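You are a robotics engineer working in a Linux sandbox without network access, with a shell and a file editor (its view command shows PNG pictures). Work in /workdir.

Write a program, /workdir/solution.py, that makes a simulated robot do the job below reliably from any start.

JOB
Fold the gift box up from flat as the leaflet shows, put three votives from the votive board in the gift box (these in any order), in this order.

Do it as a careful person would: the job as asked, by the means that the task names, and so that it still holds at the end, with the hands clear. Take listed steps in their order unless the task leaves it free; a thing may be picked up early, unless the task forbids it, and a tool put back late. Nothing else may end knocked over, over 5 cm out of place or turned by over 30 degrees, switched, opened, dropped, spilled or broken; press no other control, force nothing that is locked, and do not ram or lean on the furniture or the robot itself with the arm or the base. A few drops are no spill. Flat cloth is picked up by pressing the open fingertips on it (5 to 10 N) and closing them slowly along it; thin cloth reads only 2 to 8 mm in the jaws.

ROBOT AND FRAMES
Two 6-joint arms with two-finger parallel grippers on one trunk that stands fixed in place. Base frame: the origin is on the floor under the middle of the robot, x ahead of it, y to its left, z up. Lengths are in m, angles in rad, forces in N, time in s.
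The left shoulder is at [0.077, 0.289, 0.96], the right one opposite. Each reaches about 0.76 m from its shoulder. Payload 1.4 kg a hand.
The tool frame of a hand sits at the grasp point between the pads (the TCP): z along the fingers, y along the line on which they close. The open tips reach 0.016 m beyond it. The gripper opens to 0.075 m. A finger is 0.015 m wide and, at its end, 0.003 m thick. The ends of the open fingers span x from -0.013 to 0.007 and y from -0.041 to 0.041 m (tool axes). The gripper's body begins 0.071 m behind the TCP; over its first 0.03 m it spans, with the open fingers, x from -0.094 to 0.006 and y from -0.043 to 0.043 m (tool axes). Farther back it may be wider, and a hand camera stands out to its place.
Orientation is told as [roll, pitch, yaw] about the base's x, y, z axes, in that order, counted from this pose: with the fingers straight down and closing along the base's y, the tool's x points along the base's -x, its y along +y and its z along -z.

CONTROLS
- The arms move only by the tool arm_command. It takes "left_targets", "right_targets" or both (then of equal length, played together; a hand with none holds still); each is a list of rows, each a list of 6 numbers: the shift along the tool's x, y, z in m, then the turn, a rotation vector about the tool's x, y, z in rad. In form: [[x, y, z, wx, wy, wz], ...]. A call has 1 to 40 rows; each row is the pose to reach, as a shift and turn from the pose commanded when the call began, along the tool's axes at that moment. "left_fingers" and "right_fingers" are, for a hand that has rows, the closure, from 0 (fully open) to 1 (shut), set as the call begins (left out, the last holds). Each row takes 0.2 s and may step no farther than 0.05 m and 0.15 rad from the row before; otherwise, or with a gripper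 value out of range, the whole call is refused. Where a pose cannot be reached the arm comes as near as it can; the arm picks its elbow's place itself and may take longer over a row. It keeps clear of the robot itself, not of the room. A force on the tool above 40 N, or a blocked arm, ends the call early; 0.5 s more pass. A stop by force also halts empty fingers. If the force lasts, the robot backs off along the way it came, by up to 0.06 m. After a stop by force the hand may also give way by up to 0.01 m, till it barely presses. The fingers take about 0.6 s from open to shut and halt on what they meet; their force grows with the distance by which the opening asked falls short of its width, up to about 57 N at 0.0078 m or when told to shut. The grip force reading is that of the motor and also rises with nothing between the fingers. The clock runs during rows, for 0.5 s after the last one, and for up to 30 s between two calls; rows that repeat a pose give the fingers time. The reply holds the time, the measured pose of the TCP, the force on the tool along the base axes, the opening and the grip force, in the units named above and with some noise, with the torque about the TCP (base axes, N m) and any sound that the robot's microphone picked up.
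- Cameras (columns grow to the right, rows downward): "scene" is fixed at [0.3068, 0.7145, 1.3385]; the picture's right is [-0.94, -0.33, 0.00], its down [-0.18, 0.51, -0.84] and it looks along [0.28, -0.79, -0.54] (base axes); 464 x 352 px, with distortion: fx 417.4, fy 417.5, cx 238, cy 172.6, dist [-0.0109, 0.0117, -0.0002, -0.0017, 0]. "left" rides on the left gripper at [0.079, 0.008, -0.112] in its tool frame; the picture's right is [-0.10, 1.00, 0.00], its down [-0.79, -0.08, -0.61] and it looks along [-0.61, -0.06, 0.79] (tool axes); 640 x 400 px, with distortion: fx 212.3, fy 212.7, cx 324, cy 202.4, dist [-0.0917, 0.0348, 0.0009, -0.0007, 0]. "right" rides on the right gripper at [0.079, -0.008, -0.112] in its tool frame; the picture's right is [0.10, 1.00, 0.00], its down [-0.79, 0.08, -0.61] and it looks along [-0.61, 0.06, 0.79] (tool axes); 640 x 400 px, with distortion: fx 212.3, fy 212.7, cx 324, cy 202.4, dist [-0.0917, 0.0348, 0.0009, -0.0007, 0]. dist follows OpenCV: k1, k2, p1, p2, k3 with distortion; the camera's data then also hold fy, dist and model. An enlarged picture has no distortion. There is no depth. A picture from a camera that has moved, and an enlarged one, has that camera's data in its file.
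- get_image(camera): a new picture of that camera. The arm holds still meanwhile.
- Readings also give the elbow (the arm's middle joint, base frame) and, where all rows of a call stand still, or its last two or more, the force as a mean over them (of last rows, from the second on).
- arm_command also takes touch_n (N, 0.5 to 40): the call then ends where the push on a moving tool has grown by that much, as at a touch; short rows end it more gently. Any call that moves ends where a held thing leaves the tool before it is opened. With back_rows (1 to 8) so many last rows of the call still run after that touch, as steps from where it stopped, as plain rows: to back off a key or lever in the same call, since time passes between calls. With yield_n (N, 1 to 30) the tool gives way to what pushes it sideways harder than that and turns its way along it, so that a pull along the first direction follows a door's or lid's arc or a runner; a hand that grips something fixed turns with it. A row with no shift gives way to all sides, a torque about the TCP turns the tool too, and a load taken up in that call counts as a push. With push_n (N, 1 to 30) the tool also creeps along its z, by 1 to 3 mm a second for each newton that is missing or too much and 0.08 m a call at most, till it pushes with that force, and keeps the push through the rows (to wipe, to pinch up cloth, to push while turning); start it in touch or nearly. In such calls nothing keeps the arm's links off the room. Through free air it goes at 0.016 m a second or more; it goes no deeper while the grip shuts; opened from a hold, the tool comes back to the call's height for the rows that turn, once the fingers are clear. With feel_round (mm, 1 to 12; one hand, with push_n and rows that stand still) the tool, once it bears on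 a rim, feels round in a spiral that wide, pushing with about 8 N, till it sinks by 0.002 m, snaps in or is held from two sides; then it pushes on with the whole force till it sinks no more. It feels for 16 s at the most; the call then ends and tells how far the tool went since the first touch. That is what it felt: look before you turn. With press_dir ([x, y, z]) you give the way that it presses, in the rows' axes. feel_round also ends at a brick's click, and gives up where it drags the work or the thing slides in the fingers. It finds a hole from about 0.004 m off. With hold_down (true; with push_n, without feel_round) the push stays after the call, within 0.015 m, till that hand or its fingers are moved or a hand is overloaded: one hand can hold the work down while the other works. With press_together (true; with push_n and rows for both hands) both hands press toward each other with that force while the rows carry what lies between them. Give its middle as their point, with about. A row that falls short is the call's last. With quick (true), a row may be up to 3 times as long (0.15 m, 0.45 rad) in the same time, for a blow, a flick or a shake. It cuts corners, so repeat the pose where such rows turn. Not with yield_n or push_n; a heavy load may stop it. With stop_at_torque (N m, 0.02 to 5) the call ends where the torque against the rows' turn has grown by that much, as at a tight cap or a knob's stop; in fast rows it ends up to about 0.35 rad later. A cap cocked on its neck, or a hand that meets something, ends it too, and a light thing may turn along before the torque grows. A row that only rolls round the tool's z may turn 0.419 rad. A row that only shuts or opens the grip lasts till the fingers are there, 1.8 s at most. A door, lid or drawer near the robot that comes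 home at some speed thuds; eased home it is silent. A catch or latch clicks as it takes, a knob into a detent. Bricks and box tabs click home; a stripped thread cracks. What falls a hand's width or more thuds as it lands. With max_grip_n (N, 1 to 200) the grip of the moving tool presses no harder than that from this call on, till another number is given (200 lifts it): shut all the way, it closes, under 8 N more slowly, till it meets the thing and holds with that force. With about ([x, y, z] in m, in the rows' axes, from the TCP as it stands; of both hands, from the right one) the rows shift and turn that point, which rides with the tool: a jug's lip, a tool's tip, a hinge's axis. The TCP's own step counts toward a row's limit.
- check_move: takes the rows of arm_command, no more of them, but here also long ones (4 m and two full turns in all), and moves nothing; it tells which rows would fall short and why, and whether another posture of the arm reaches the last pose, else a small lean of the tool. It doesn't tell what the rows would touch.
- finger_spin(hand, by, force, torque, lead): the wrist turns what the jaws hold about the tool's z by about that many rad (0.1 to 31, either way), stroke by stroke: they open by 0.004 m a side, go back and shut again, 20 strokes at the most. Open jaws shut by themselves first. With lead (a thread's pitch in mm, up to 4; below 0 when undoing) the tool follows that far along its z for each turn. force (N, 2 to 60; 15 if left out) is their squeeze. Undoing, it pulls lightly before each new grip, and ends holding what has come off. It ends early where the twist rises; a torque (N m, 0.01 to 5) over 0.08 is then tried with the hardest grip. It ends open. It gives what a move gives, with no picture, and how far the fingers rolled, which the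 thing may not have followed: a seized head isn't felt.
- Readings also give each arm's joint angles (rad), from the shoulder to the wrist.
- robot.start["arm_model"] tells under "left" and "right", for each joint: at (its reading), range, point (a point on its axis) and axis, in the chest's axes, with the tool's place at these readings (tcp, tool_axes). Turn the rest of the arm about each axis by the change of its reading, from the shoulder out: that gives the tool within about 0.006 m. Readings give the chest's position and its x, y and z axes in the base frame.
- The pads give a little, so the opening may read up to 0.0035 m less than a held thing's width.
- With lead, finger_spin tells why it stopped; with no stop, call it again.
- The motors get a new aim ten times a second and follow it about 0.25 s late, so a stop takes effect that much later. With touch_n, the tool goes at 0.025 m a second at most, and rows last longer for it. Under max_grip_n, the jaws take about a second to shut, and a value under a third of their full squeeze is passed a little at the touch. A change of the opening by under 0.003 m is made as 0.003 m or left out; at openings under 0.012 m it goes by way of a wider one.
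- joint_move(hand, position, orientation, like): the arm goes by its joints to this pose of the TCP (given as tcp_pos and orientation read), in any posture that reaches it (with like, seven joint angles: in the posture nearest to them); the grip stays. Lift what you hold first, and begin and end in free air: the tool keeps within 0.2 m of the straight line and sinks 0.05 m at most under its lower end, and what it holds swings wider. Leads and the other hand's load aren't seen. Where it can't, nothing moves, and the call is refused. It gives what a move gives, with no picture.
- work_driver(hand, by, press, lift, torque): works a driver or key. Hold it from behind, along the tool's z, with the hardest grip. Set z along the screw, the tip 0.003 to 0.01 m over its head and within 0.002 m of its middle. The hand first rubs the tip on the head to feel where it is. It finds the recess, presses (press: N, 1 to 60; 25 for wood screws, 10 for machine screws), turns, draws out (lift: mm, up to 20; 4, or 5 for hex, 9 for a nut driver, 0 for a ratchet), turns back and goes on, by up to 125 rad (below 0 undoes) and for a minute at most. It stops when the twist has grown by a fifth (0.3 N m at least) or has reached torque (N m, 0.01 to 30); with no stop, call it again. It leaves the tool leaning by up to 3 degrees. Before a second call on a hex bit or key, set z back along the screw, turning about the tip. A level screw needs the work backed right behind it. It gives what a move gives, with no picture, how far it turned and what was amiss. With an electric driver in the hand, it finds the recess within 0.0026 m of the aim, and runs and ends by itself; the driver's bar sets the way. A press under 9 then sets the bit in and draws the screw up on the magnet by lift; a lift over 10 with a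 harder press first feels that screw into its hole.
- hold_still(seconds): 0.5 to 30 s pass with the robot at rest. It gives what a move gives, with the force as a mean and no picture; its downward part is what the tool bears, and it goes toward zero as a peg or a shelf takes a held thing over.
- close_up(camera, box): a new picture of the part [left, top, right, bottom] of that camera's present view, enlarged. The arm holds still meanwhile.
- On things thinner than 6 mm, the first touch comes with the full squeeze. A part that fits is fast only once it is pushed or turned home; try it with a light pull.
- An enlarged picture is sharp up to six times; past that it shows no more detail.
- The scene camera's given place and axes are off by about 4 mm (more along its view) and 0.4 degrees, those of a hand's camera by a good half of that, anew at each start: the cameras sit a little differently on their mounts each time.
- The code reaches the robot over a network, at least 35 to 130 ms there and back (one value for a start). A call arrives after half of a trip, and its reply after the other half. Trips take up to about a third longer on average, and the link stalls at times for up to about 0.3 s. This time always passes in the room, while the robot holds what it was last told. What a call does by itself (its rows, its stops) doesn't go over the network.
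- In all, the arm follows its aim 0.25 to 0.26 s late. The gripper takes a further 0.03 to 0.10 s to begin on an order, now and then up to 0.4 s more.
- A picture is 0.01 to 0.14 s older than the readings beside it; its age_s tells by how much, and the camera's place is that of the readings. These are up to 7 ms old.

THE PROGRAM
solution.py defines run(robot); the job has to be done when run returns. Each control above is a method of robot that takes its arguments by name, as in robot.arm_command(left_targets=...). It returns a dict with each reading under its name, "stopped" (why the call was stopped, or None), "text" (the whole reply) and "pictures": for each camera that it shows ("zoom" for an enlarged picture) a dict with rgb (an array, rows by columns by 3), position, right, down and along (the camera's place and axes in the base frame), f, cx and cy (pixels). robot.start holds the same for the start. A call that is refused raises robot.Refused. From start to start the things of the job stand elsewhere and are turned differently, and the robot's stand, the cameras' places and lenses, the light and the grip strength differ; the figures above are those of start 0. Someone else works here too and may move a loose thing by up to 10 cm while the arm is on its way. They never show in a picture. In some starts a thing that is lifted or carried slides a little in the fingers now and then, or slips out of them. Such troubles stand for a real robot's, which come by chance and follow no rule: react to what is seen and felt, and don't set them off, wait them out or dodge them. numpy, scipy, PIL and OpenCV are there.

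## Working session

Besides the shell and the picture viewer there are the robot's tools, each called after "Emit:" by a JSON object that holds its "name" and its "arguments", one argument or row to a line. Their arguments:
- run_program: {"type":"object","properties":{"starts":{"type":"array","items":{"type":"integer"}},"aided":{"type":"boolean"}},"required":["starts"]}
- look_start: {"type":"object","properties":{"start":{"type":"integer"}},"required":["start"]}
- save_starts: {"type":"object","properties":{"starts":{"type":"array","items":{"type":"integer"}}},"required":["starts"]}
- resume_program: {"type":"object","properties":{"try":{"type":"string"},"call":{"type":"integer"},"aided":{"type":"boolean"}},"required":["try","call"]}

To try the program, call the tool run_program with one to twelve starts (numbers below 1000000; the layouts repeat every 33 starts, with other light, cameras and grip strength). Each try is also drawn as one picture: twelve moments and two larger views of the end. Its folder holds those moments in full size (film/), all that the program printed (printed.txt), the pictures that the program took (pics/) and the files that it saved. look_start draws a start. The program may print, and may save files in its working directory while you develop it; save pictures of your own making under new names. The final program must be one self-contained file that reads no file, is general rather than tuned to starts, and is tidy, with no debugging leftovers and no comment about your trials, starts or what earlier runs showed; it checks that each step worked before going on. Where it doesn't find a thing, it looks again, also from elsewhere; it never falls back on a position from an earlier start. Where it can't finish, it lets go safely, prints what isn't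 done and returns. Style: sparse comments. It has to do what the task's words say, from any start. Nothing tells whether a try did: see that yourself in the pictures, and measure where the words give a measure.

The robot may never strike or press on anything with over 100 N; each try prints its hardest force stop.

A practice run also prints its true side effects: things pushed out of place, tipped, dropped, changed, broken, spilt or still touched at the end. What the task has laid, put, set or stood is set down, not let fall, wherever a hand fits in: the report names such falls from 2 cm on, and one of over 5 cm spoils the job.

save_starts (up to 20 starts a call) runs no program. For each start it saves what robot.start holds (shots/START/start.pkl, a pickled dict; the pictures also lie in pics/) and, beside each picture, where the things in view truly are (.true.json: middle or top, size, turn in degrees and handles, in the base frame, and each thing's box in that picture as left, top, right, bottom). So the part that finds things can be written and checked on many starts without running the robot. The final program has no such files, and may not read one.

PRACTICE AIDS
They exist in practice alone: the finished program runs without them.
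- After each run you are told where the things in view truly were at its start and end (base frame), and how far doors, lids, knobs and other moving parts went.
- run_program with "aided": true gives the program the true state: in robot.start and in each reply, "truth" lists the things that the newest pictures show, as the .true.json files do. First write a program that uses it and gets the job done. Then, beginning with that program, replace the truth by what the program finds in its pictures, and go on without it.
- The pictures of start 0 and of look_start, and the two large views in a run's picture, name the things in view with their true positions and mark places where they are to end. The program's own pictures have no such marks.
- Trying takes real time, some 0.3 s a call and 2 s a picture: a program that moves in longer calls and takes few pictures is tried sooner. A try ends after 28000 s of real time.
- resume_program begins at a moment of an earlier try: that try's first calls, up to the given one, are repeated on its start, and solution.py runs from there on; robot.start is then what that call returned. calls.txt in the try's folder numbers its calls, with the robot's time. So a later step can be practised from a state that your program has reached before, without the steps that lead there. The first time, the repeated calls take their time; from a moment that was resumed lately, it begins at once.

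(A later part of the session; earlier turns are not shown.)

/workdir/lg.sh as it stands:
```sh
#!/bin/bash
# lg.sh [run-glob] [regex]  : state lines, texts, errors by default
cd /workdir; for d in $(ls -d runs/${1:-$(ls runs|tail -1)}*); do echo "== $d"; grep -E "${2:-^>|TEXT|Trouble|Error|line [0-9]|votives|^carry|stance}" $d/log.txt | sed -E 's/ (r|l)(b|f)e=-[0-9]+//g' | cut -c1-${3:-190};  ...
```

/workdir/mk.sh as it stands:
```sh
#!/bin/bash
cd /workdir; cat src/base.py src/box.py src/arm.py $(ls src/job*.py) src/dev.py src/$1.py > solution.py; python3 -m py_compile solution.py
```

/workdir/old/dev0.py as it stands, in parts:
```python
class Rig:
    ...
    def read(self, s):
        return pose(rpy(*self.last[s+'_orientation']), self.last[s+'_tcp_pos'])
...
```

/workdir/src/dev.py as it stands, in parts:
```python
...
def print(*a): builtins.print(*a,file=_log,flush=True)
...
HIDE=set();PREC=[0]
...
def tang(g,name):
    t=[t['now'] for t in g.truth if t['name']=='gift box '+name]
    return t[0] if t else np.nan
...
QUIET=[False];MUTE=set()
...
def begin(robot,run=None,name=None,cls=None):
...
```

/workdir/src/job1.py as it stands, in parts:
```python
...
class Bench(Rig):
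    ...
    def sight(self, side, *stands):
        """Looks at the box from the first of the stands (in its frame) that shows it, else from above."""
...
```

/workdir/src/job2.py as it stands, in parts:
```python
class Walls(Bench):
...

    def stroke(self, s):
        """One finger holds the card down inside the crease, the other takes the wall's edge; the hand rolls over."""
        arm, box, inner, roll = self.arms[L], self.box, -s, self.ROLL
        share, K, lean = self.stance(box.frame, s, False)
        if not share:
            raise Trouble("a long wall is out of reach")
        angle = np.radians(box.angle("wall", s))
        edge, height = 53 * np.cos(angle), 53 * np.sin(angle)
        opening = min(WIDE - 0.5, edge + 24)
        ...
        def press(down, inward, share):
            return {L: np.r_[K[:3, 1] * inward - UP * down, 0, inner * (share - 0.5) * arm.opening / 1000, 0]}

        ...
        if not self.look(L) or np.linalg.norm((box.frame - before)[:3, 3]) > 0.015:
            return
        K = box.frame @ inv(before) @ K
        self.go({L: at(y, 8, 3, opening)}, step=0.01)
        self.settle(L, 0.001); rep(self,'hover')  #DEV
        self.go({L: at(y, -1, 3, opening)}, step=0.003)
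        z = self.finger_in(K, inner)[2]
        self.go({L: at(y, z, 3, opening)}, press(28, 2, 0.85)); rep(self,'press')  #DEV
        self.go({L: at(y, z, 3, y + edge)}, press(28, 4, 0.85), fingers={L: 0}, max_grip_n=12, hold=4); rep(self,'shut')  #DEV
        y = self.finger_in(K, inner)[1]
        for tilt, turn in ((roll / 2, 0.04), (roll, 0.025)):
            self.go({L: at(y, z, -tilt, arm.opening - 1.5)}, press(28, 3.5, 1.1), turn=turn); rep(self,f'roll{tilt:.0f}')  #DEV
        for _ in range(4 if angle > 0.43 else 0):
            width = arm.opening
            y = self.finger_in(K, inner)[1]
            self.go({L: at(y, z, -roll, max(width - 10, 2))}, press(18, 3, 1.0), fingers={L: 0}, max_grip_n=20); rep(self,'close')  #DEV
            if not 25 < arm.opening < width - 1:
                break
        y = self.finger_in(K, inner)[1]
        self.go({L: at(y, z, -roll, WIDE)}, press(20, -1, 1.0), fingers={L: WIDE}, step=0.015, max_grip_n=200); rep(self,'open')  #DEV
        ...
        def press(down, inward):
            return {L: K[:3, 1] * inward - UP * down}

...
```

```bash
cd /workdir; grep -n "" runs/076_start12/log.txt | sed -n '1,400p' | grep -vE "TEXT" | awk '/> wall-1_/{c++} {print}' | sed -n '/carry/,$p' | head -60 | cut -c1-200
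```

```text
59:carry -1 [ 0.    -0.058  0.036] [ 0.05  0.   -1.  ] 4 4 [ 0.402  0.198 -0.873]
60:   carried: +[-0.0 -56.6 35.6] -[-0.0 -59.0 35.5] al 0.5 w 2.4 N 23 F [-2 -1  0] fw=89 lfe=-8 rfe=-8 box 0.402 0.194 -51
61:  look#109 l 89 s0.02 0.408 0.194 0.747 -49.1 w-=88 e--=-5 e-+=-14~11 | T fw=82 lfe=-8 rfe=-8 box 0.402 0.194 -51
62:  look#112 l 72 s0.01 0.410 0.196 0.747 -49.5 w-=87 e--=-5 e-+=-14~3 | T fw=82 lfe=-8 rfe=-8 box 0.402 0.194 -51
63:   hover: +[-41.2 110.2 2.5] -[-41.8 35.9 7.3] al -3.7 w 74.4 N 0 F [ 0  1 -2] fw=82 lfe=-8 rfe=-8 box 0.402 0.194 -51
64:   press: +[-36.9 113.1 -1.7] -[-38.0 39.0 1.2] al -2.2 w 74.2 N 0 F [ 0  0 23] fw=82 lfe=-8 rfe=-8 box 0.402 0.194 -51
65:   shut: +[-38.6 106.9 -2.7] -[-39.5 38.6 0.4] al -2.6 w 68.4 N 8 F [ 2  5 26] fw=82 lfe=-8 rfe=-8 box 0.404 0.195 -51
66:   roll14: +[-40.8 69.0 5.6] -[-40.6 40.5 0.2] al 10.8 w 29.0 N 0 F [ 1  0 22] fw=82 lfe=-8 rfe=-8 box 0.405 0.196 -51
67:   roll27: +[-42.1 37.4 -1.6] -[-42.1 37.4 -1.6] al 23.5 w 0.0 N 8 F [ 3  3 23] fw=82 lfe=-8 rfe=-8 box 0.405 0.196 -50
68:   open: +[-39.3 105.1 33.9] -[-38.6 39.0 0.9] al 26.5 w 73.9 N 0 F [ 1  2 15] fw=82 lfe=-8 rfe=-8 box 0.404 0.195 -50
69:   off: +[-40.5 111.7 81.1] -[-40.4 37.2 76.0] al 3.9 w 74.6 N 0 F [-3 -3 -1] fw=82 lfe=-8 rfe=-8 box 0.404 0.195 -50
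70:  look#127 l 108 s0.01 0.413 0.199 0.747 -49.4 w-=87 e--=-5 e-+=-14~3 w+=2~15 | T fw=82 lfe=-8 rfe=-8 box 0.404 0.195 -50
71:> wall1_1 #127 clicks 0 fw=82 lfe=-8 rfe=-8 box 0.404 0.195 -50
72:  look#130 l 68 s0.01 0.413 0.198 0.747 -49.6 w-=87 e--=-5 e-+=-14~3 w+=2~2 | T fw=82 lfe=-8 rfe=-8 box 0.404 0.195 -50
73:   hover: +[-38.4 113.5 4.5] -[-39.0 39.0 8.1] al -2.8 w 74.6 N 0 F [-1 -1  0] fw=82 lfe=-8 rfe=-8 box 0.404 0.195 -50
74:   press: +[-39.3 112.9 -0.6] -[-40.5 38.6 1.9] al -2.0 w 74.4 N 0 F [ 1 -3 21] fw=82 lfe=-8 rfe=-8 box 0.404 0.195 -50
75:   shut: +[-40.4 106.9 -2.0] -[-41.7 37.2 0.7] al -2.2 w 69.8 N 15 F [ 1  5 26] fw=82 lfe=-8 rfe=-8 box 0.405 0.196 -50
76:   roll14: +[-42.1 83.9 10.6] -[-42.3 37.2 0.6] al 12.2 w 47.8 N 0 F [ 2  2 25] fw=82 lfe=-8 rfe=-8 box 0.406 0.196 -50
77:   roll27: +[-44.0 36.2 -0.2] -[-44.0 36.2 -0.2] al 21.9 w 0.0 N 36 F [ 2  1 24] fw=82 lfe=-8 rfe=-8 box 0.407 0.197 -50
78:   open: +[-41.2 105.0 34.8] -[-40.5 38.8 1.9] al 26.4 w 73.9 N 0 F [ 0  4 13] fw=82 lfe=-8 rfe=-8 box 0.407 0.197 -50
79:   off: +[-36.0 117.1 82.7] -[-35.2 42.8 76.1] al 5.1 w 74.6 N 0 F [-1 -2 -1] fw=82 lfe=-8 rfe=-8 box 0.407 0.197 -50
80:  look#145 l 108 s0.01 0.415 0.200 0.747 -49.4 w-=87 e--=-5 e-+=-14~3 w+=2~15 | T fw=82 lfe=-8 rfe=-8 box 0.407 0.197 -50
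81:> wall1_2 #145 clicks 0 fw=82 lfe=-8 rfe=-8 box 0.407 0.197 -50
82:  look#148 l 71 s0.01 0.415 0.200 0.747 -49.7 w-=87 e--=-5 e-+=-14~3 w+=2~2 | T fw=82 lfe=-8 rfe=-8 box 0.407 0.197 -50
83:   hover: +[-38.4 114.9 5.0] -[-38.6 40.4 8.7] al -2.9 w 74.6 N 0 F [1 3 0] fw=82 lfe=-8 rfe=-8 box 0.407 0.197 -50
84:   press: +[-38.5 114.9 -1.1] -[-39.2 40.5 1.4] al -1.9 w 74.4 N 0 F [ 0 -2 22] fw=82 lfe=-8 rfe=-8 box 0.407 0.197 -50
85:   shut: +[-39.1 108.2 -2.4] -[-39.8 39.3 0.3] al -2.3 w 68.9 N 8 F [ 2  6 26] fw=82 lfe=-8 rfe=-8 box 0.408 0.198 -50
86:   roll14: +[-40.3 81.0 9.1] -[-40.3 39.4 0.4] al 11.8 w 42.5 N 0 F [ 2  2 24] fw=82 lfe=-8 rfe=-8 box 0.409 0.198 -50
87:   roll27: +[-41.9 38.1 -0.4] -[-41.9 38.1 -0.4] al 22.3 w 0.0 N 40 F [ 2  2 22] fw=82 lfe=-8 rfe=-8 box 0.410 0.199 -50
88:   open: +[-39.2 106.6 34.7] -[-38.4 40.2 1.6] al 26.4 w 74.2 N 0 F [ 0  3 13] fw=82 lfe=-8 rfe=-8 box 0.409 0.199 -50
89:   off: +[-36.3 117.9 83.0] -[-36.0 43.3 76.3] al 5.1 w 74.9 N 0 F [-2 -1  0] fw=82 lfe=-8 rfe=-8 box 0.409 0.199 -50
90:  look#163 l 108 s0.01 0.418 0.202 0.747 -49.5 w-=87 e--=-5 e-+=-14~3 w+=2~15 | T fw=82 lfe=-8 rfe=-8 box 0.409 0.199 -50
91:> wall1_3 #163 clicks 0 fw=82 lfe=-8 rfe=-8 box 0.409 0.199 -50
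92:  look#166 l 71 s0.01 0.418 0.201 0.747 -49.6 w-=87 e--=-5 e-+=-14~3 w+=2~2 | T fw=82 lfe=-8 rfe=-8 box 0.409 0.199 -50
93:   hover: +[-40.0 112.4 3.3] -[-40.5 37.7 7.4] al -3.1 w 74.9 N 0 F [ 1  1 -1] fw=82 lfe=-8 rfe=-8 box 0.409 0.199 -50
94:   press: +[-37.8 113.6 -0.6] -[-38.8 39.0 1.7] al -1.8 w 74.6 N 0 F [ 0 -1 24] fw=82 lfe=-8 rfe=-8 box 0.409 0.199 -50
95:   shut: +[-39.6 107.3 -2.0] -[-40.4 38.2 0.6] al -2.2 w 69.1 N 9 F [ 1  6 26] fw=82 lfe=-8 rfe=-8 box 0.411 0.200 -50
96:   roll14: +[-41.0 83.8 10.1] -[-41.0 38.5 0.6] al 11.8 w 46.3 N 0 F [ 2  1 25] fw=82 lfe=-8 rfe=-8 box 0.411 0.200 -50
97:   roll27: +[-42.8 38.2 0.2] -[-42.8 38.2 0.2] al 22.5 w 0.0 N 0 F [ 2  1 24] fw=82 lfe=-8 rfe=-8 box 0.412 0.200 -50
98:   open: +[-39.6 105.6 34.3] -[-39.3 39.4 1.9] al 26.1 w 73.7 N 0 F [ 0  2 16] fw=82 lfe=-8 rfe=-8 box 0.411 0.200 -50
99:   off: +[-35.7 116.9 83.5] -[-35.2 42.7 76.5] al 5.4 w 74.6 N 0 F [-2 -3  0] fw=82 lfe=-8 rfe=-8 box 0.411 0.200 -50
100:  look#180 l 108 s0.01 0.420 0.203 0.747 -49.5 w-=87 e--=-5 e-+=-14~3 w+=2~15 | T fw=82 lfe=-8 rfe=-8 box 0.411 0.200 -50
101:> wall1_4 #180 clicks 0 fw=82 lfe=-8 rfe=-8 box 0.411 0.200 -50
102:  look#183 l 70 s0.01 0.420 0.203 0.747 -49.7 w-=87 e--=-5 e-+=-14~3 w+=2~2 | T fw=82 lfe=-8 rfe=-8 box 0.411 0.200 -50
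103:   hover: +[-40.3 112.6 3.6] -[-40.6 38.1 7.6] al -3.1 w 74.6 N 0 F [-1 -1  1] fw=82 lfe=-8 rfe=-8 box 0.411 0.200 -50
104:   press: +[-38.4 113.9 -0.9] -[-39.3 39.5 1.4] al -1.8 w 74.4 N 0 F [ 0  0 23] fw=82 lfe=-8 rfe=-8 box 0.411 0.200 -50
105:   shut: +[-40.1 106.9 -2.3] -[-40.9 38.8 0.3] al -2.2 w 68.2 N 15 F [ 1  5 26] fw=82 lfe=-8 rfe=-8 box 0.412 0.201 -50
106:   roll14: +[-41.6 87.3 10.9] -[-41.7 38.8 0.3] al 12.3 w 49.7 N 0 F [ 1  1 25] fw=82 lfe=-8 rfe=-8 box 0.413 0.201 -50
107:   roll27: +[-43.0 37.7 -0.3] -[-43.0 37.7 -0.3] al 21.9 w 0.0 N 0 F [ 2  2 22] fw=82 lfe=-8 rfe=-8 box 0.414 0.202 -50
108:   open: +[-40.3 106.2 34.6] -[-39.8 40.1 1.8] al 26.4 w 73.7 N 0 F [ 0  2 14] fw=82 lfe=-8 rfe=-8 box 0.413 0.201 -50
109:   off: +[-36.7 118.1 82.5] -[-36.0 43.8 75.9] al 5.1 w 74.6 N 0 F [-3 -1  0] fw=82 lfe=-8 rfe=-8 box 0.413 0.201 -50
110:  look#197 l 107 s0.01 0.423 0.205 0.747 -49.5 w-=87 e--=-5 e-+=-14~3 w+=2~15 | T fw=82 lfe=-8 rfe=-8 box 0.413 0.201 -50
111:> wall1_5 #197 clicks 0 fw=82 lfe=-8 rfe=-8 box 0.413 0.201 -50
112:  look#200 l 73 s0.01 0.422 0.204 0.747 -49.7 w-=87 e--=-5 e-+=-14~3 w+=2~2 | T fw=82 lfe=-8 rfe=-8 box 0.413 0.201 -50
113:   hover: +[-39.6 112.6 3.1] -[-40.2 38.1 7.2] al -3.1 w 74.6 N 0 F [0 1 1] fw=82 lfe=-8 rfe=-8 box 0.413 0.201 -50
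114:   press: +[-39.3 112.8 -0.7] -[-40.3 38.7 1.7] al -1.9 w 74.2 N 0 F [ 0 -2 21] fw=82 lfe=-8 rfe=-8 box 0.413 0.201 -50
115:   shut: +[-40.2 107.5 -2.2] -[-41.3 37.4 0.4] al -2.2 w 70.1 N 13 F [ 2  6 26] fw=82 lfe=-8 rfe=-8 box 0.415 0.202 -50
116:   roll14: +[-41.8 77.4 8.9] -[-41.9 37.5 0.5] al 11.8 w 40.8 N 0 F [ 1  1 23] fw=82 lfe=-8 rfe=-8 box 0.415 0.203 -50
117:   roll27: +[-43.3 36.1 -0.3] -[-43.3 36.1 -0.3] al 22.5 w 0.0 N 15 F [ 3  2 23] fw=82 lfe=-8 rfe=-8 box 0.416 0.203 -50
118:   open: +[-40.1 104.8 34.7] -[-39.9 38.6 1.9] al 26.3 w 73.9 N 0 F [ 0  4 12] fw=82 lfe=-8 rfe=-8 box 0.416 0.203 -50
```

```bash
cd /workdir; for s in 3 9 28; do echo == $s; sed -n '/^carry/,$p' runs/076_start$s/log.txt | grep -E "hover|press|shut|roll14|roll27|wall1_" | head -12 | cut -c1-170; done
```

```text
== 3
   hover: +[-40.1 112.8 4.8] -[-39.9 38.6 9.2] al -3.3 w 74.3 N 0 F [-1  1  1] fw=83 lfe=-10 rfe=-10 box 0.397 0.120 -50
   press: +[-39.4 111.8 0.3] -[-39.4 37.9 2.9] al -2.0 w 74.0 N 0 F [ 1  1 22] fw=83 lfe=-10 rfe=-10 box 0.397 0.120 -50
   shut: +[-41.8 106.7 -0.9] -[-41.8 37.7 1.8] al -2.3 w 69.1 N 15 F [ 0  6 26] fw=83 lfe=-10 rfe=-10 box 0.398 0.121 -50
   roll14: +[-42.2 103.2 16.9] -[-42.1 37.0 1.8] al 12.9 w 67.9 N 8 F [ 1  5 25] bw=21 fw=83 lfe=-10 rfe=-10 box 0.398 0.121 -50
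   roll27: +[-42.8 95.6 28.8] -[-42.6 41.9 1.8] al 26.7 w 60.2 N 8 F [ 1  7 22] bw=36 fw=83 lfe=-10 rfe=-10 box 0.398 0.121 -50
> wall1_1 #141 clicks 0 bw=14 fw=83 lfe=-10 rfe=-10 box 0.398 0.121 -50
   hover: +[-38.8 112.7 3.8] -[-39.2 37.8 7.8] al -3.1 w 75.0 N 0 F [-1  1  1] bw=14 fw=83 lfe=-10 rfe=-10 box 0.398 0.121 -50
   press: +[-38.7 112.1 0.3] -[-39.7 37.4 3.0] al -2.1 w 74.8 N 0 F [ 0  0 22] bw=14 fw=83 lfe=-10 rfe=-10 box 0.398 0.121 -50
   shut: +[-41.1 106.3 -0.9] -[-42.0 37.0 2.1] al -2.5 w 69.4 N 13 F [ 1  5 26] bw=14 fw=83 lfe=-10 rfe=-10 box 0.399 0.121 -50
   roll14: +[-41.6 101.2 16.7] -[-42.3 36.2 1.8] al 12.9 w 66.7 N 9 F [ 3  4 25] bw=35 fw=83 lfe=-10 rfe=-10 box 0.399 0.121 -50
   roll27: +[-42.4 93.9 27.5] -[-42.1 43.6 1.9] al 27.1 w 56.4 N 8 F [ 1  7 24] bw=50 fw=83 lfe=-10 rfe=-10 box 0.399 0.121 -50
> wall1_2 #159 clicks 0 bw=21 fw=83 lfe=-10 rfe=-10 box 0.399 0.121 -50
== 9
   hover: +[-40.9 113.1 3.8] -[-41.3 38.4 7.9] al -3.1 w 74.8 N 0 F [0 1 0] fw=89 lfe=-30 rfe=-30 box 0.478 0.213 -51
   press: +[-39.1 113.1 -1.3] -[-39.1 38.6 1.4] al -2.1 w 74.5 N 0 F [-1 -4 22] fw=89 lfe=-30 rfe=-30 box 0.478 0.213 -51
   shut: +[-38.0 107.3 -2.9] -[-38.1 38.3 -0.5] al -2.1 w 69.0 N 12 F [ 2  5 25] fw=89 lfe=-30 rfe=-30 box 0.480 0.214 -51
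   roll14: +[-37.4 102.8 13.9] -[-37.2 38.8 -0.7] al 12.8 w 65.6 N 11 F [-2  6 22] bw=19 fw=89 lfe=-30 rfe=-30 box 0.480 0.214 -51
   roll27: +[-38.1 78.5 16.2] -[-36.7 42.3 -0.9] al 25.4 w 40.1 N 0 F [ 0  4 23] bw=10 fw=89 lfe=-30 rfe=-30 box 0.480 0.213 -51
> wall1_1 #160 clicks 0 bw=10 fw=89 lfe=-30 rfe=-30 box 0.480 0.213 -51
   hover: +[-84.1 112.3 3.6] -[-83.6 37.3 7.5] al -3.0 w 75.1 N 0 F [0 1 1] bw=10 fw=89 lfe=-30 rfe=-30 box 0.480 0.213 -51
   press: +[-81.9 111.5 -0.6] -[-79.8 36.8 2.5] al -2.4 w 74.8 N 0 F [-3 -3 22] bw=10 fw=89 lfe=-30 rfe=-30 box 0.480 0.213 -51
   shut: +[-82.5 106.8 -2.0] -[-80.8 38.8 0.4] al -2.0 w 68.0 N 8 F [-1  5 25] bw=10 fw=89 lfe=-30 rfe=-30 box 0.481 0.214 -51
   roll14: +[-82.3 101.9 13.9] -[-80.8 41.3 -0.0] al 13.0 w 62.2 N 9 F [-1  6 24] bw=29 fw=89 lfe=-30 rfe=-30 box 0.481 0.214 -51
   roll27: +[-82.4 92.3 23.6] -[-80.8 44.1 -0.2] al 26.3 w 53.7 N 7 F [-1  6 22] bw=39 fw=89 lfe=-30 rfe=-30 box 0.480 0.211 -50
> wall1_2 #178 clicks 0 bw=15 fw=89 lfe=-30 rfe=-30 box 0.479 0.211 -50
== 28
   hover: +[-37.9 114.2 4.6] -[-38.4 39.9 8.1] al -2.7 w 74.4 N 0 F [ 1  1 -1] bw=90 lbe=-34 rbe=-34 box 0.428 0.175 132
   press: +[-38.7 113.5 -1.6] -[-40.0 39.4 0.5] al -1.6 w 74.1 N 0 F [-1 -1 20] bw=90 lbe=-34 rbe=-34 box 0.428 0.175 132
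   shut: +[-39.7 107.5 -3.4] -[-41.0 38.2 -1.2] al -1.8 w 69.3 N 14 F [ 1  4 22] bw=90 lbe=-34 rbe=-34 box 0.429 0.176 132
   roll14: +[-40.2 102.6 14.2] -[-41.2 36.1 -0.4] al 12.4 w 68.1 N 8 F [ 1  5 23] bw=90 fw=19 lbe=-34 rbe=-34 box 0.429 0.176 132
   roll27: +[-42.2 67.4 13.2] -[-42.1 35.7 -0.6] al 23.5 w 34.5 N 0 F [ 2  0 19] bw=90 fw=8 lbe=-34 rbe=-34 box 0.430 0.176 132
> wall1_1 #148 clicks 0 bw=90 fw=8 lbe=-34 rbe=-34 box 0.430 0.177 132
   hover: +[-42.9 110.9 3.8] -[-43.2 36.0 8.3] al -3.4 w 75.0 N 0 F [-1 -1  1] bw=90 fw=8 lbe=-34 rbe=-34 box 0.430 0.177 132
   press: +[-38.5 114.2 -1.7] -[-39.7 39.6 0.4] al -1.6 w 74.7 N 0 F [ 0 -2 19] bw=90 fw=8 lbe=-34 rbe=-34 box 0.430 0.177 132
   shut: +[-39.2 107.6 -3.5] -[-40.4 38.1 -1.3] al -1.8 w 69.6 N 13 F [ 1  4 23] bw=90 fw=8 lbe=-34 rbe=-34 box 0.431 0.178 132
   roll14: +[-39.3 102.0 14.6] -[-40.5 35.9 -0.7] al 13.0 w 67.8 N 11 F [ 2  5 22] bw=90 fw=28 lbe=-34 rbe=-34 box 0.431 0.178 132
   roll27: +[-40.1 92.5 26.7] -[-40.8 35.3 -0.4] al 25.4 w 63.3 N 8 F [ 3  6 22] bw=90 fw=45 lbe=-34 rbe=-34 box 0.431 0.178 132
> wall1_2 #166 clicks 0 bw=90 fw=18 lbe=-34 rbe=-34 box 0.430 0.177 132
```

```bash
cd /workdir; python3 - <<'E'
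import re
p='src/job2.py';s=open(p).read()
s=s.replace("def stroke(self, s):","def stroke(self, s, squeeze=12, thrust=3.5):")
s=s.replace("press(28, 4, 0.85), fingers={L: 0}, max_grip_n=12, hold=4)","press(28, thrust + 0.5, 0.85), fingers={L: 0}, max_grip_n=squeeze, hold=4)")
s=s.replace("press(28, 3.5, 1.1), turn=turn)","press(28, thrust, 1.1), turn=turn)")
open(p,'w').write(s)
E
cat > src/e1.py <<'E'
def run(robot):
    g=begin(robot,'076_start12','wall1_1');HIDE.update(('fw','lfe','rfe'));QUIET[0]=True
    for N,H in ((12,6),(16,3.5),(16,6),(20,5)):
        print('TRY',N,H)
        g.stroke(1,N,H)
        g.sight(L, ((-70, 65, 85), 5, 10), ((-50, 40, 110), 30, 10))
        if tang(g,'back wall')>3: break
E
./mk.sh e1; sed -n '/held_1/,/raised/p' runs/076_start28/log.txt | cut -c1-200; grep -B3 "held_1" runs/076_start28/log.txt | cut -c1-220
```

```text
> held_1 #267 clicks 0 bw=89 fw=87 lbe=-34 lfe=-25 rbe=-34 rfe=-25 box 0.437 0.116 95
   ear0: +[-140.8 -53.2 17.6] -[-140.8 -53.2 17.6] al -17.6 w 0.0 N 42 F [ 1 -2  1] bw=89 fw=87 lbe=-34 lfe=-25 rbe=14 rfe=-25 box 0.437 0.116 95
   ear45: +[-129.1 -22.1 19.2] -[-129.1 -22.1 19.2] al -13.5 w 0.0 N 42 F [ 0 -2  0] bw=89 fw=87 lbe=-34 lfe=-25 rbe=63 rfe=-25 box 0.437 0.116 95
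   ear90: +[-96.5 -12.5 20.3] -[-96.5 -12.5 20.3] al -1.2 w 0.0 N 42 F [ 0 -2  1] bw=89 fw=87 lbe=-34 lfe=-25 rbe=104 rfe=-25 box 0.437 0.116 95
   ear125: +[-73.3 -29.9 17.9] -[-73.3 -29.9 17.9] al 10.6 w 0.0 N 42 F [-1 -2  1] bw=89 fw=87 lbe=-34 lfe=-25 rbe=142 rfe=-25 box 0.437 0.116 95
   ear149: +[-62.3 -49.3 18.6] -[-62.3 -49.3 18.6] al 17.0 w 0.0 N 41 F [ 0 -3  1] bw=89 fw=87 lbe=-34 lfe=-25 rbe=170 rfe=-25 box 0.437 0.116 95
   ear0: +[-145.5 69.8 37.7] -[-145.5 69.8 37.7] al 1.2 w 0.0 N 42 F [-1  6  8] bw=89 fw=77 lbe=-34 lfe=-25 rbe=87 rfe=-9 box 0.437 0.116 95
   ear45: +[-141.7 35.0 36.9] -[-141.7 35.0 36.9] al 0.0 w 0.0 N 41 F [-5  3 11] bw=89 fw=99 lbe=-34 lfe=-25 rbe=87 rfe=15 box 0.437 0.116 95
   ear90: +[-92.4 12.3 15.1] -[-92.4 12.3 15.1] al 0.4 w 0.0 N 42 F [-1  2 -2] bw=89 fw=88 lbe=-34 lfe=-25 rbe=87 rfe=3 box 0.437 0.116 95
   ear125: +[-69.3 31.8 21.7] -[-69.3 31.8 21.7] al -11.6 w 0.0 N 41 F [ 1  2 -1] bw=89 fw=88 lbe=-34 lfe=-25 rbe=87 rfe=3 box 0.437 0.116 95
   ear149: +[-58.6 54.1 25.2] -[-58.6 54.1 25.2] al -18.2 w 0.0 N 42 F [ 1  2 -1] bw=89 fw=87 lbe=-34 lfe=-25 rbe=87 rfe=3 box 0.437 0.116 95
   squared: +[-72.9 58.4 38.0] -[-72.9 58.4 38.0] al 0.8 w 0.0 N 41 F [1 5 0] bw=90 fw=100 lbe=-34 lfe=-25 rbe=87 rfe=3 box 0.437 0.116 95
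> ears_1 #287 clicks 0 bw=89 fw=88 lbe=-34 lfe=-25 rbe=87 rfe=3 box 0.437 0.116 95
   lifted: +[49.7 -56.6 51.2] -[49.7 -54.2 51.1] al 0.1 w 2.4 N 33 F [-1  1 -1] bw=79 fw=88 lbe=-34 lfe=-25 low=1 rbe=87 rfe=3 box 0.434 0.120 95 t11
   under: +[-200.1 -15.6 5.6] -[-139.6 -15.5 40.5] al -30.0 w 69.9 N 0 F [-1  0  1] bw=76 fw=88 lbe=-34 lfe=-25 low=1 rbe=87 rfe=3 row=-1 box 0.437 0.118 94 t14
   landed: +[51.9 -60.3 13.9] -[51.9 -57.9 13.9] al 0.6 w 2.4 N 34 F [ 2 -1 20] bw=90 fw=86 lbe=-34 lfe=-25 rbe=87 rfe=3 riw=11 row=3 rwt=13 box 0.438 0.118 94 t1
   raised: +[-99.3 -16.7 89.9] -[-39.3 -16.4 125.8] al -30.9 w 69.9 N 0 F [-1 -1  0] bw=90 fw=85 lbe=-34 lfe=-25 rbe=87 rfe=4 rwt=34 box 0.438 0.118 94
  look#260 r 100 s0.01 0.422 0.117 0.743 -84.9 w-=93 e--=-34 e-+=-38 w+=90 e++=-26 | T bw=90 fw=87 lbe=-34 lfe=-25 rbe=-34 rfe=-25 box 0.435 0.116 95
  look#262 r 90 s0.03 0.424 0.119 0.743 -84.6 w-=93 e--=-34 e-+=-38 w+=90 e++=-26 | T bw=90 fw=87 lbe=-34 lfe=-25 rbe=-34 rfe=-25 box 0.435 0.116 95
   held: +[55.5 -62.4 12.2] -[55.5 -60.0 12.2] al 0.8 w 2.4 N 34 F [ 0  1 21] bw=89 fw=87 lbe=-34 lfe=-25 rbe=-34 rfe=-25 box 0.437 0.116 95
> held_1 #267 clicks 0 bw=89 fw=87 lbe=-34 lfe=-25 rbe=-34 rfe=-25 box 0.437 0.116 95
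```

Emit:
{"name": "resume_program", "arguments": {
  "try": "076_start12",
  "call": 127,
  "aided": true
}}

```text
start 12: the program ran to its end; ended at 262 s after 64 calls; force stops 0; side effects: none; picture: runs/077_start12/film.png
truly, at the start (base frame, m): gift box middle [0.442, 0.194, 0.741], turned -88.0 degrees; votive middle [0.404, -0.104, 0.769], turned -88.0 degrees; gift box inside top [0.446, 0.194, 0.743], turned -88.0 degrees; votive middle [0.578, -0.098, 0.769], turned -88.0 degrees; votive middle [0.491, -0.101, 0.769], turned -88.0 degrees; gift box front wall middle [0.359, 0.191, 0.741], turned to -0.0 degrees (shut 90.0, open 0.0); gift box right front ear middle [0.365, 0.066, 0.741], turned to -0.0 degrees (shut 90.0, open 0.0); gift box left front ear middle [0.355, 0.315, 0.741], turned to -0.0 degrees (shut 90.0, open 0.0); gift box right outer wall middle [0.447, 0.064, 0.741], turned to 0.0 degrees (shut 90.0, open 0.0); gift box right wall top middle [0.449, 0.034, 0.741], turned to -0.0 degrees (shut 90.0, open 0.0); gift box left outer wall middle [0.436, 0.324, 0.741], turned to 0.0 degrees (shut 90.0, open 0.0); gift box right inner wall middle [0.45, 0.005, 0.741], turned to -0.0 degrees (shut 90.0, open 0.0); gift box left wall top middle [0.435, 0.354, 0.741], turned to -0.0 degrees (shut 90.0, open 0.0); gift box back wall middle [0.525, 0.198, 0.741], turned to -0.0 degrees (shut 90.0, open 0.0); gift box left inner wall middle [0.434, 0.383, 0.741], turned to -0.0 degrees (shut 90.0, open 0.0); gift box right back ear middle [0.529, 0.073, 0.741], turned to -0.0 degrees (shut 90.0, open 0.0)
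truly, at the end (base frame, m): gift box middle [0.403, 0.191, 0.741], turned -50.0 degrees; votive middle [0.404, -0.104, 0.769], turned -88.0 degrees; gift box inside top [0.406, 0.194, 0.743], turned -50.0 degrees; votive middle [0.578, -0.098, 0.769], turned -88.0 degrees; votive middle [0.491, -0.101, 0.769], turned -88.0 degrees; gift box left back ear middle [0.385, 0.339, 0.748], turned to 0.3 degrees (shut 90.0, open 0.0); gift box back wall middle [0.466, 0.244, 0.748], turned to 14.6 degrees (shut 90.0, open 0.0); gift box left outer wall middle [0.32, 0.291, 0.742], turned to 0.2 degrees (shut 90.0, open 0.0); gift box left wall top middle [0.301, 0.314, 0.742], turned to 0.0 degrees (shut 90.0, open 0.0); gift box left front ear middle [0.275, 0.246, 0.766], turned to -8.1 degrees (shut 90.0, open 0.0); gift box front wall middle [0.357, 0.153, 0.768], turned to 81.6 degrees (shut 90.0, open 0.0); gift box left inner wall middle [0.282, 0.336, 0.742], turned to 0.0 degrees (shut 90.0, open 0.0); gift box right back ear middle [0.545, 0.148, 0.748], turned to 0.0 degrees (shut 90.0, open 0.0); gift box right outer wall middle [0.487, 0.092, 0.742], turned to 0.2 degrees (shut 90.0, open 0.0); gift box right front ear middle [0.434, 0.055, 0.766], turned to -8.1 degrees (shut 90.0, open 0.0); gift box right wall top middle [0.506, 0.069, 0.742], turned to 0.0 degrees (shut 90.0, open 0.0)
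truly, parts that move: gift box front wall turns from 90 (shut) to 0 (open) degrees: -0 at the start, -0 to 147.9 on the way, 81.6 at the end; gift box right front ear turns from 90 (shut) to 0 (open) degrees: -0 at the start, -23.5 to -0 on the way, -8.1 at the end; gift box left front ear turns from 90 (shut) to 0 (open) degrees: -0 at the start, -23.5 to -0 on the way, -8.1 at the end; gift box right outer wall turns from 90 (shut) to 0 (open) degrees: 0 at the start, 0 to 0.2 on the way, 0.2 at the end; gift box right wall top turns from 90 (shut) to 0 (open) degrees: -0 at the start, -0 to -0 on the way, 0 at the end; gift box left outer wall turns from 90 (shut) to 0 (open) degrees: 0 at the start, 0 to 0.4 on the way, 0.2 at the end; gift box right inner wall turns from 90 (shut) to 0 (open) degrees: -0 at the start, -0 to -0 on the way, -0 at the end; gift box left wall top turns from 90 (shut) to 0 (open) degrees: -0 at the start, -0 to -0 on the way, 0 at the end
```

```bash
cd /workdir; ./lg.sh "" "TRY|shut|roll|off|TEXT|Error"
```

```text
== runs/077_start12
TRY 12 6
   shut: +[-39.1 107.1 -2.2] -[-40.1 38.8 0.6] al -2.4 w 68.4 N 8 F [ 2  7 26]  box 0.406 0.196 -51
   roll14: +[-41.5 84.9 10.3] -[-41.7 37.7 0.3] al 11.9 w 48.2 N 0 F [ 1  5 23]  box 0.406 0.196 -51
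   roll27: +[-42.5 37.1 -0.1] -[-42.5 37.1 -0.1] al 21.9 w 0.0 N 0 F [ 3  3 23]  box 0.406 0.197 -51
   off: +[-36.5 114.2 83.5] -[-36.0 39.9 76.9] al 5.1 w 74.6 N 0 F [-3 -2  1]  box 0.404 0.194 -50
TRY 16 3.5
   shut: +[-40.2 107.5 -2.1] -[-41.3 38.0 0.6] al -2.2 w 69.6 N 14 F [ 2  5 25]  box 0.405 0.195 -50
   roll14: +[-42.0 83.7 10.3] -[-42.1 37.8 0.5] al 12.0 w 47.0 N 0 F [ 1  2 24]  box 0.406 0.196 -50
   roll27: +[-43.8 36.9 -0.3] -[-43.8 36.9 -0.3] al 21.9 w 0.0 N 40 F [ 3  1 23]  box 0.407 0.196 -50
   off: +[-36.3 116.9 84.9] -[-36.0 42.3 78.1] al 5.2 w 74.9 N 0 F [-2 -1  1]  box 0.406 0.196 -50
TRY 16 6
   shut: +[-41.3 106.9 -2.6] -[-42.3 37.5 0.3] al -2.4 w 69.4 N 15 F [ 1  6 26]  box 0.408 0.197 -50
   roll14: +[-43.3 81.6 9.9] -[-43.5 37.0 0.5] al 11.9 w 45.6 N 0 F [ 2  3 25] bw=3 box 0.408 0.197 -50
   roll27: +[-44.5 35.2 -0.4] -[-44.5 35.2 -0.4] al 21.6 w 0.0 N 41 F [ 2  4 22] bw=3 box 0.408 0.197 -50
   off: +[-36.8 113.6 82.9] -[-36.5 39.3 76.3] al 5.1 w 74.6 N 0 F [-1 -2  0] bw=3 box 0.407 0.196 -50
TRY 20 5
   shut: +[-40.9 106.5 -2.0] -[-41.7 37.9 0.6] al -2.2 w 68.6 N 16 F [ 2  7 26] bw=5 box 0.408 0.197 -50
   roll14: +[-41.8 101.8 15.6] -[-42.7 36.5 0.5] al 13.0 w 67.0 N 16 F [ 2  6 24] bw=26 box 0.408 0.197 -50
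   roll27: +[-42.4 93.3 25.9] -[-42.2 42.5 0.3] al 26.7 w 56.9 N 6 F [ 2  6 25] bw=39 box 0.406 0.195 -50
   off: +[-36.1 121.9 84.3] -[-35.7 47.3 77.5] al 5.2 w 74.9 N 0 F [-1 -1  1] bw=15 box 0.403 0.191 -50
```

```bash
cd /workdir; grep -B14 "held_1" runs/076_start28/log.txt | cut -c1-200 | head -12; for s in 3 9; do echo; grep -A11 -B2 "held_1" runs/076_start$s/log.txt | cut -c1-170; done; ls runs/076_start28/film | head -20
```

```text
   p31: +[-43.6 13.8 11.2] -[-43.7 3.9 11.3] al -0.5 w 9.9 N 8 F [ 0 -1 30] bw=90 fw=155 lbe=-34 lfe=-46 rbe=-34 rfe=-46 box 0.419 0.165 133
   back: +[-40.1 69.2 42.1] -[-40.0 51.5 42.0] al 0.3 w 17.7 N 0 F [-3 -1  1] bw=90 fw=87 lbe=-34 lfe=-25 rbe=-34 rfe=-25 box 0.416 0.164 134
  look#243 l 89 s0.02 0.400 0.161 0.744 -47.4 w-=93 e--=-34 e-+=-42 w+=87~10 e++=-25~12 | T bw=90 fw=87 lbe=-34 lfe=-25 rbe=-34 rfe=-25 box 0.416 0.164 134
> wall1_6 #243 clicks 0 bw=90 fw=87 lbe=-34 lfe=-25 rbe=-34 rfe=-25 box 0.416 0.164 134
carry -1 [ 0.    -0.058  0.036] [ 0.05  0.   -1.  ] 4 4 [ 0.42   0.108 -1.536]
   carried: +[0.0 -56.0 37.0] -[0.0 -58.4 37.0] al -0.5 w 2.4 N 23 F [-2 -2  0] bw=90 fw=87 lbe=-34 lfe=-25 rbe=-34 rfe=-25 box 0.435 0.116 95
  look#251 l 131 s0.02 0.420 0.105 0.744 -86.0 w-=93 e--=-34 e-+=-41 w+=89 e++=-26 | T bw=90 fw=87 lbe=-34 lfe=-25 rbe=-34 rfe=-25 box 0.435 0.116 95
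  look#253 l 181 s0.06 0.418 0.111 0.744 -86.2 w-=93 e--=-34 e-+=-40 w+=90 e++=-26 | T bw=90 fw=87 lbe=-34 lfe=-25 rbe=-34 rfe=-25 box 0.435 0.116 95
end stance 0 (50, 18, 33)
  look#256 r 188 s0.04 0.420 0.114 0.744 -85.5 w-=93 e--=-34 e-+=-40 w+=90 e++=-26 | T bw=90 fw=87 lbe=-34 lfe=-25 rbe=-34 box 0.435 0.116 95
  look#258 r 111 s0.02 0.421 0.115 0.744 -85.4 w-=93 e--=-34 e-+=-39 w+=90 e++=-26 | T bw=90 fw=87 lbe=-34 lfe=-25 rbe=-34 rfe=-25 box 0.435 0.116 95
  look#260 r 100 s0.01 0.422 0.117 0.743 -84.9 w-=93 e--=-34 e-+=-38 w+=90 e++=-26 | T bw=90 fw=87 lbe=-34 lfe=-25 rbe=-34 rfe=-25 box 0.435 0.116 95

  look#230 r 93 s0.02 0.401 0.093 0.742 -67.1 w-=85 e--=-9 e-+=-10 w+=90 e+-=-33 e++=-33 | T bw=87 fw=83 lbe=-32 lfe=-10 rbe=-32 rfe=-10 box 0.387 0.093 -67
   held: +[53.9 -58.4 15.0] -[53.9 -56.1 15.1] al -0.9 w 2.3 N 30 F [-2  1 20] bw=87 fw=89 lbe=-32 lfe=-10 rbe=-32 rfe=-10 box 0.388 0.093 -67
> held_1 #234 clicks 0 bw=87 fw=89 lbe=-32 lfe=-10 rbe=-32 rfe=-10 box 0.388 0.093 -67
Traceback (most recent call last):
  File "solution.py", line 1648, in run
    g.close_end()
    ~~~~~~~~~~~^^
  File "solution.py", line 1436, in close_end
    self.tuck_ear(s)
    ~~~~~~~~~~~~~^^^
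  File "solution.py", line 1331, in tuck_ear
    self.fly(L, at(start, 85, 18), fingers={L: 0}, max_grip_n=10)
    ~~~~~~~~^^^^^^^^^^^^^^^^^^^^^^^^^^^^^^^^^^^^^^^^^^^^^^^^^^^^^
  File "solution.py", line 619, in fly

  look#292 r 100 s0.03 0.472 0.154 0.745 -75.2 w-=92 e--=-29 e-+=-31 w+=87 e+-=-17 e++=-17 | T bw=84 fw=90 lbe=-16 lfe=-30 rbe=-16 rfe=-30 box 0.469 0.147 -77
   held: +[53.6 -59.8 16.3] -[53.6 -57.4 16.3] al 0.9 w 2.4 N 30 F [ 1 -1 20] bw=84 fw=90 lbe=-16 lfe=-30 rbe=-16 rfe=-30 box 0.469 0.147 -77
> held_1 #298 clicks 0 bw=84 fw=90 lbe=-16 lfe=-30 rbe=-16 rfe=-30 box 0.469 0.147 -77
   ear0: +[-139.8 -51.6 18.2] -[-139.8 -51.6 18.2] al -17.8 w 0.0 N 45 F [-1 -2  1] bw=84 fw=90 lbe=-16 lfe=11 rbe=-16 rfe=-30 box 0.469 0.147 -77
   ear45: +[-128.0 -23.3 18.5] -[-128.0 -23.3 18.5] al -13.5 w 0.0 N 45 F [-1 -2  0] bw=84 fw=90 lbe=-16 lfe=58 rbe=-16 rfe=-30 box 0.469 0.147 -77
   ear90: +[-94.7 -12.3 20.4] -[-94.7 -12.3 20.4] al -1.4 w 0.0 N 44 F [-2 -2  1] bw=84 fw=90 lbe=-16 lfe=104 rbe=-16 rfe=-30 box 0.469 0.147 -77
   ear125: +[-70.1 -29.3 19.0] -[-70.1 -29.3 19.0] al 10.4 w 0.0 N 44 F [ 0 -1  1] bw=84 fw=90 lbe=-16 lfe=143 rbe=-16 rfe=-30 box 0.469 0.147 -77
   ear149: +[-60.6 -48.5 18.3] -[-60.6 -48.5 18.3] al 16.6 w 0.0 N 44 F [-1 -1  1] bw=84 fw=90 lbe=-16 lfe=171 rbe=-16 rfe=-30 box 0.469 0.147 -77
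   ear0: +[-140.9 50.3 9.0] -[-140.9 50.3 9.0] al 0.2 w 0.0 N 44 F [1 6 0] bw=87 fw=90 lbe=20 lfe=87 rbe=-16 rfe=-30 box 0.469 0.147 -77
   ear45: +[-127.0 20.2 10.2] -[-127.0 20.2 10.2] al 1.2 w 0.0 N 45 F [0 3 0] bw=86 fw=90 lbe=63 lfe=87 rbe=-16 rfe=-30 box 0.469 0.147 -77
   ear90: +[-93.9 12.2 14.2] -[-93.9 12.2 14.2] al 0.6 w 0.0 N 45 F [-1  2 -1] bw=83 fw=90 lbe=104 lfe=87 rbe=-16 rfe=-30 box 0.469 0.147 -77
   ear125: +[-69.7 29.6 20.7] -[-69.7 29.6 20.7] al -10.9 w 0.0 N 44 F [ 0  2 -2] bw=80 fw=90 lbe=140 lfe=87 rbe=-16 rfe=-30 box 0.469 0.147 -77
   ear149: +[-56.2 50.6 24.1] -[-56.2 50.6 24.1] al -17.6 w 0.0 N 44 F [ 0 -1 -2] bw=77 fw=90 lbe=168 lfe=87 rbe=-16 rfe=-30 box 0.469 0.147 -77
   squared: +[-70.7 60.2 38.2] -[-70.7 60.2 38.2] al 0.5 w 0.0 N 45 F [1 4 0] bw=92 fw=92 lbe=86 lfe=87 rbe=-16 rfe=-30 box 0.469 0.147 -77 t2
00_0s.png
01_26s.png
02_48s.png
03_76s.png
04_100s.png
05_127s.png
06_159s.png
07_200s.png
08_249s.png
09_328s.png
10_409s.png
11_497s.png
```

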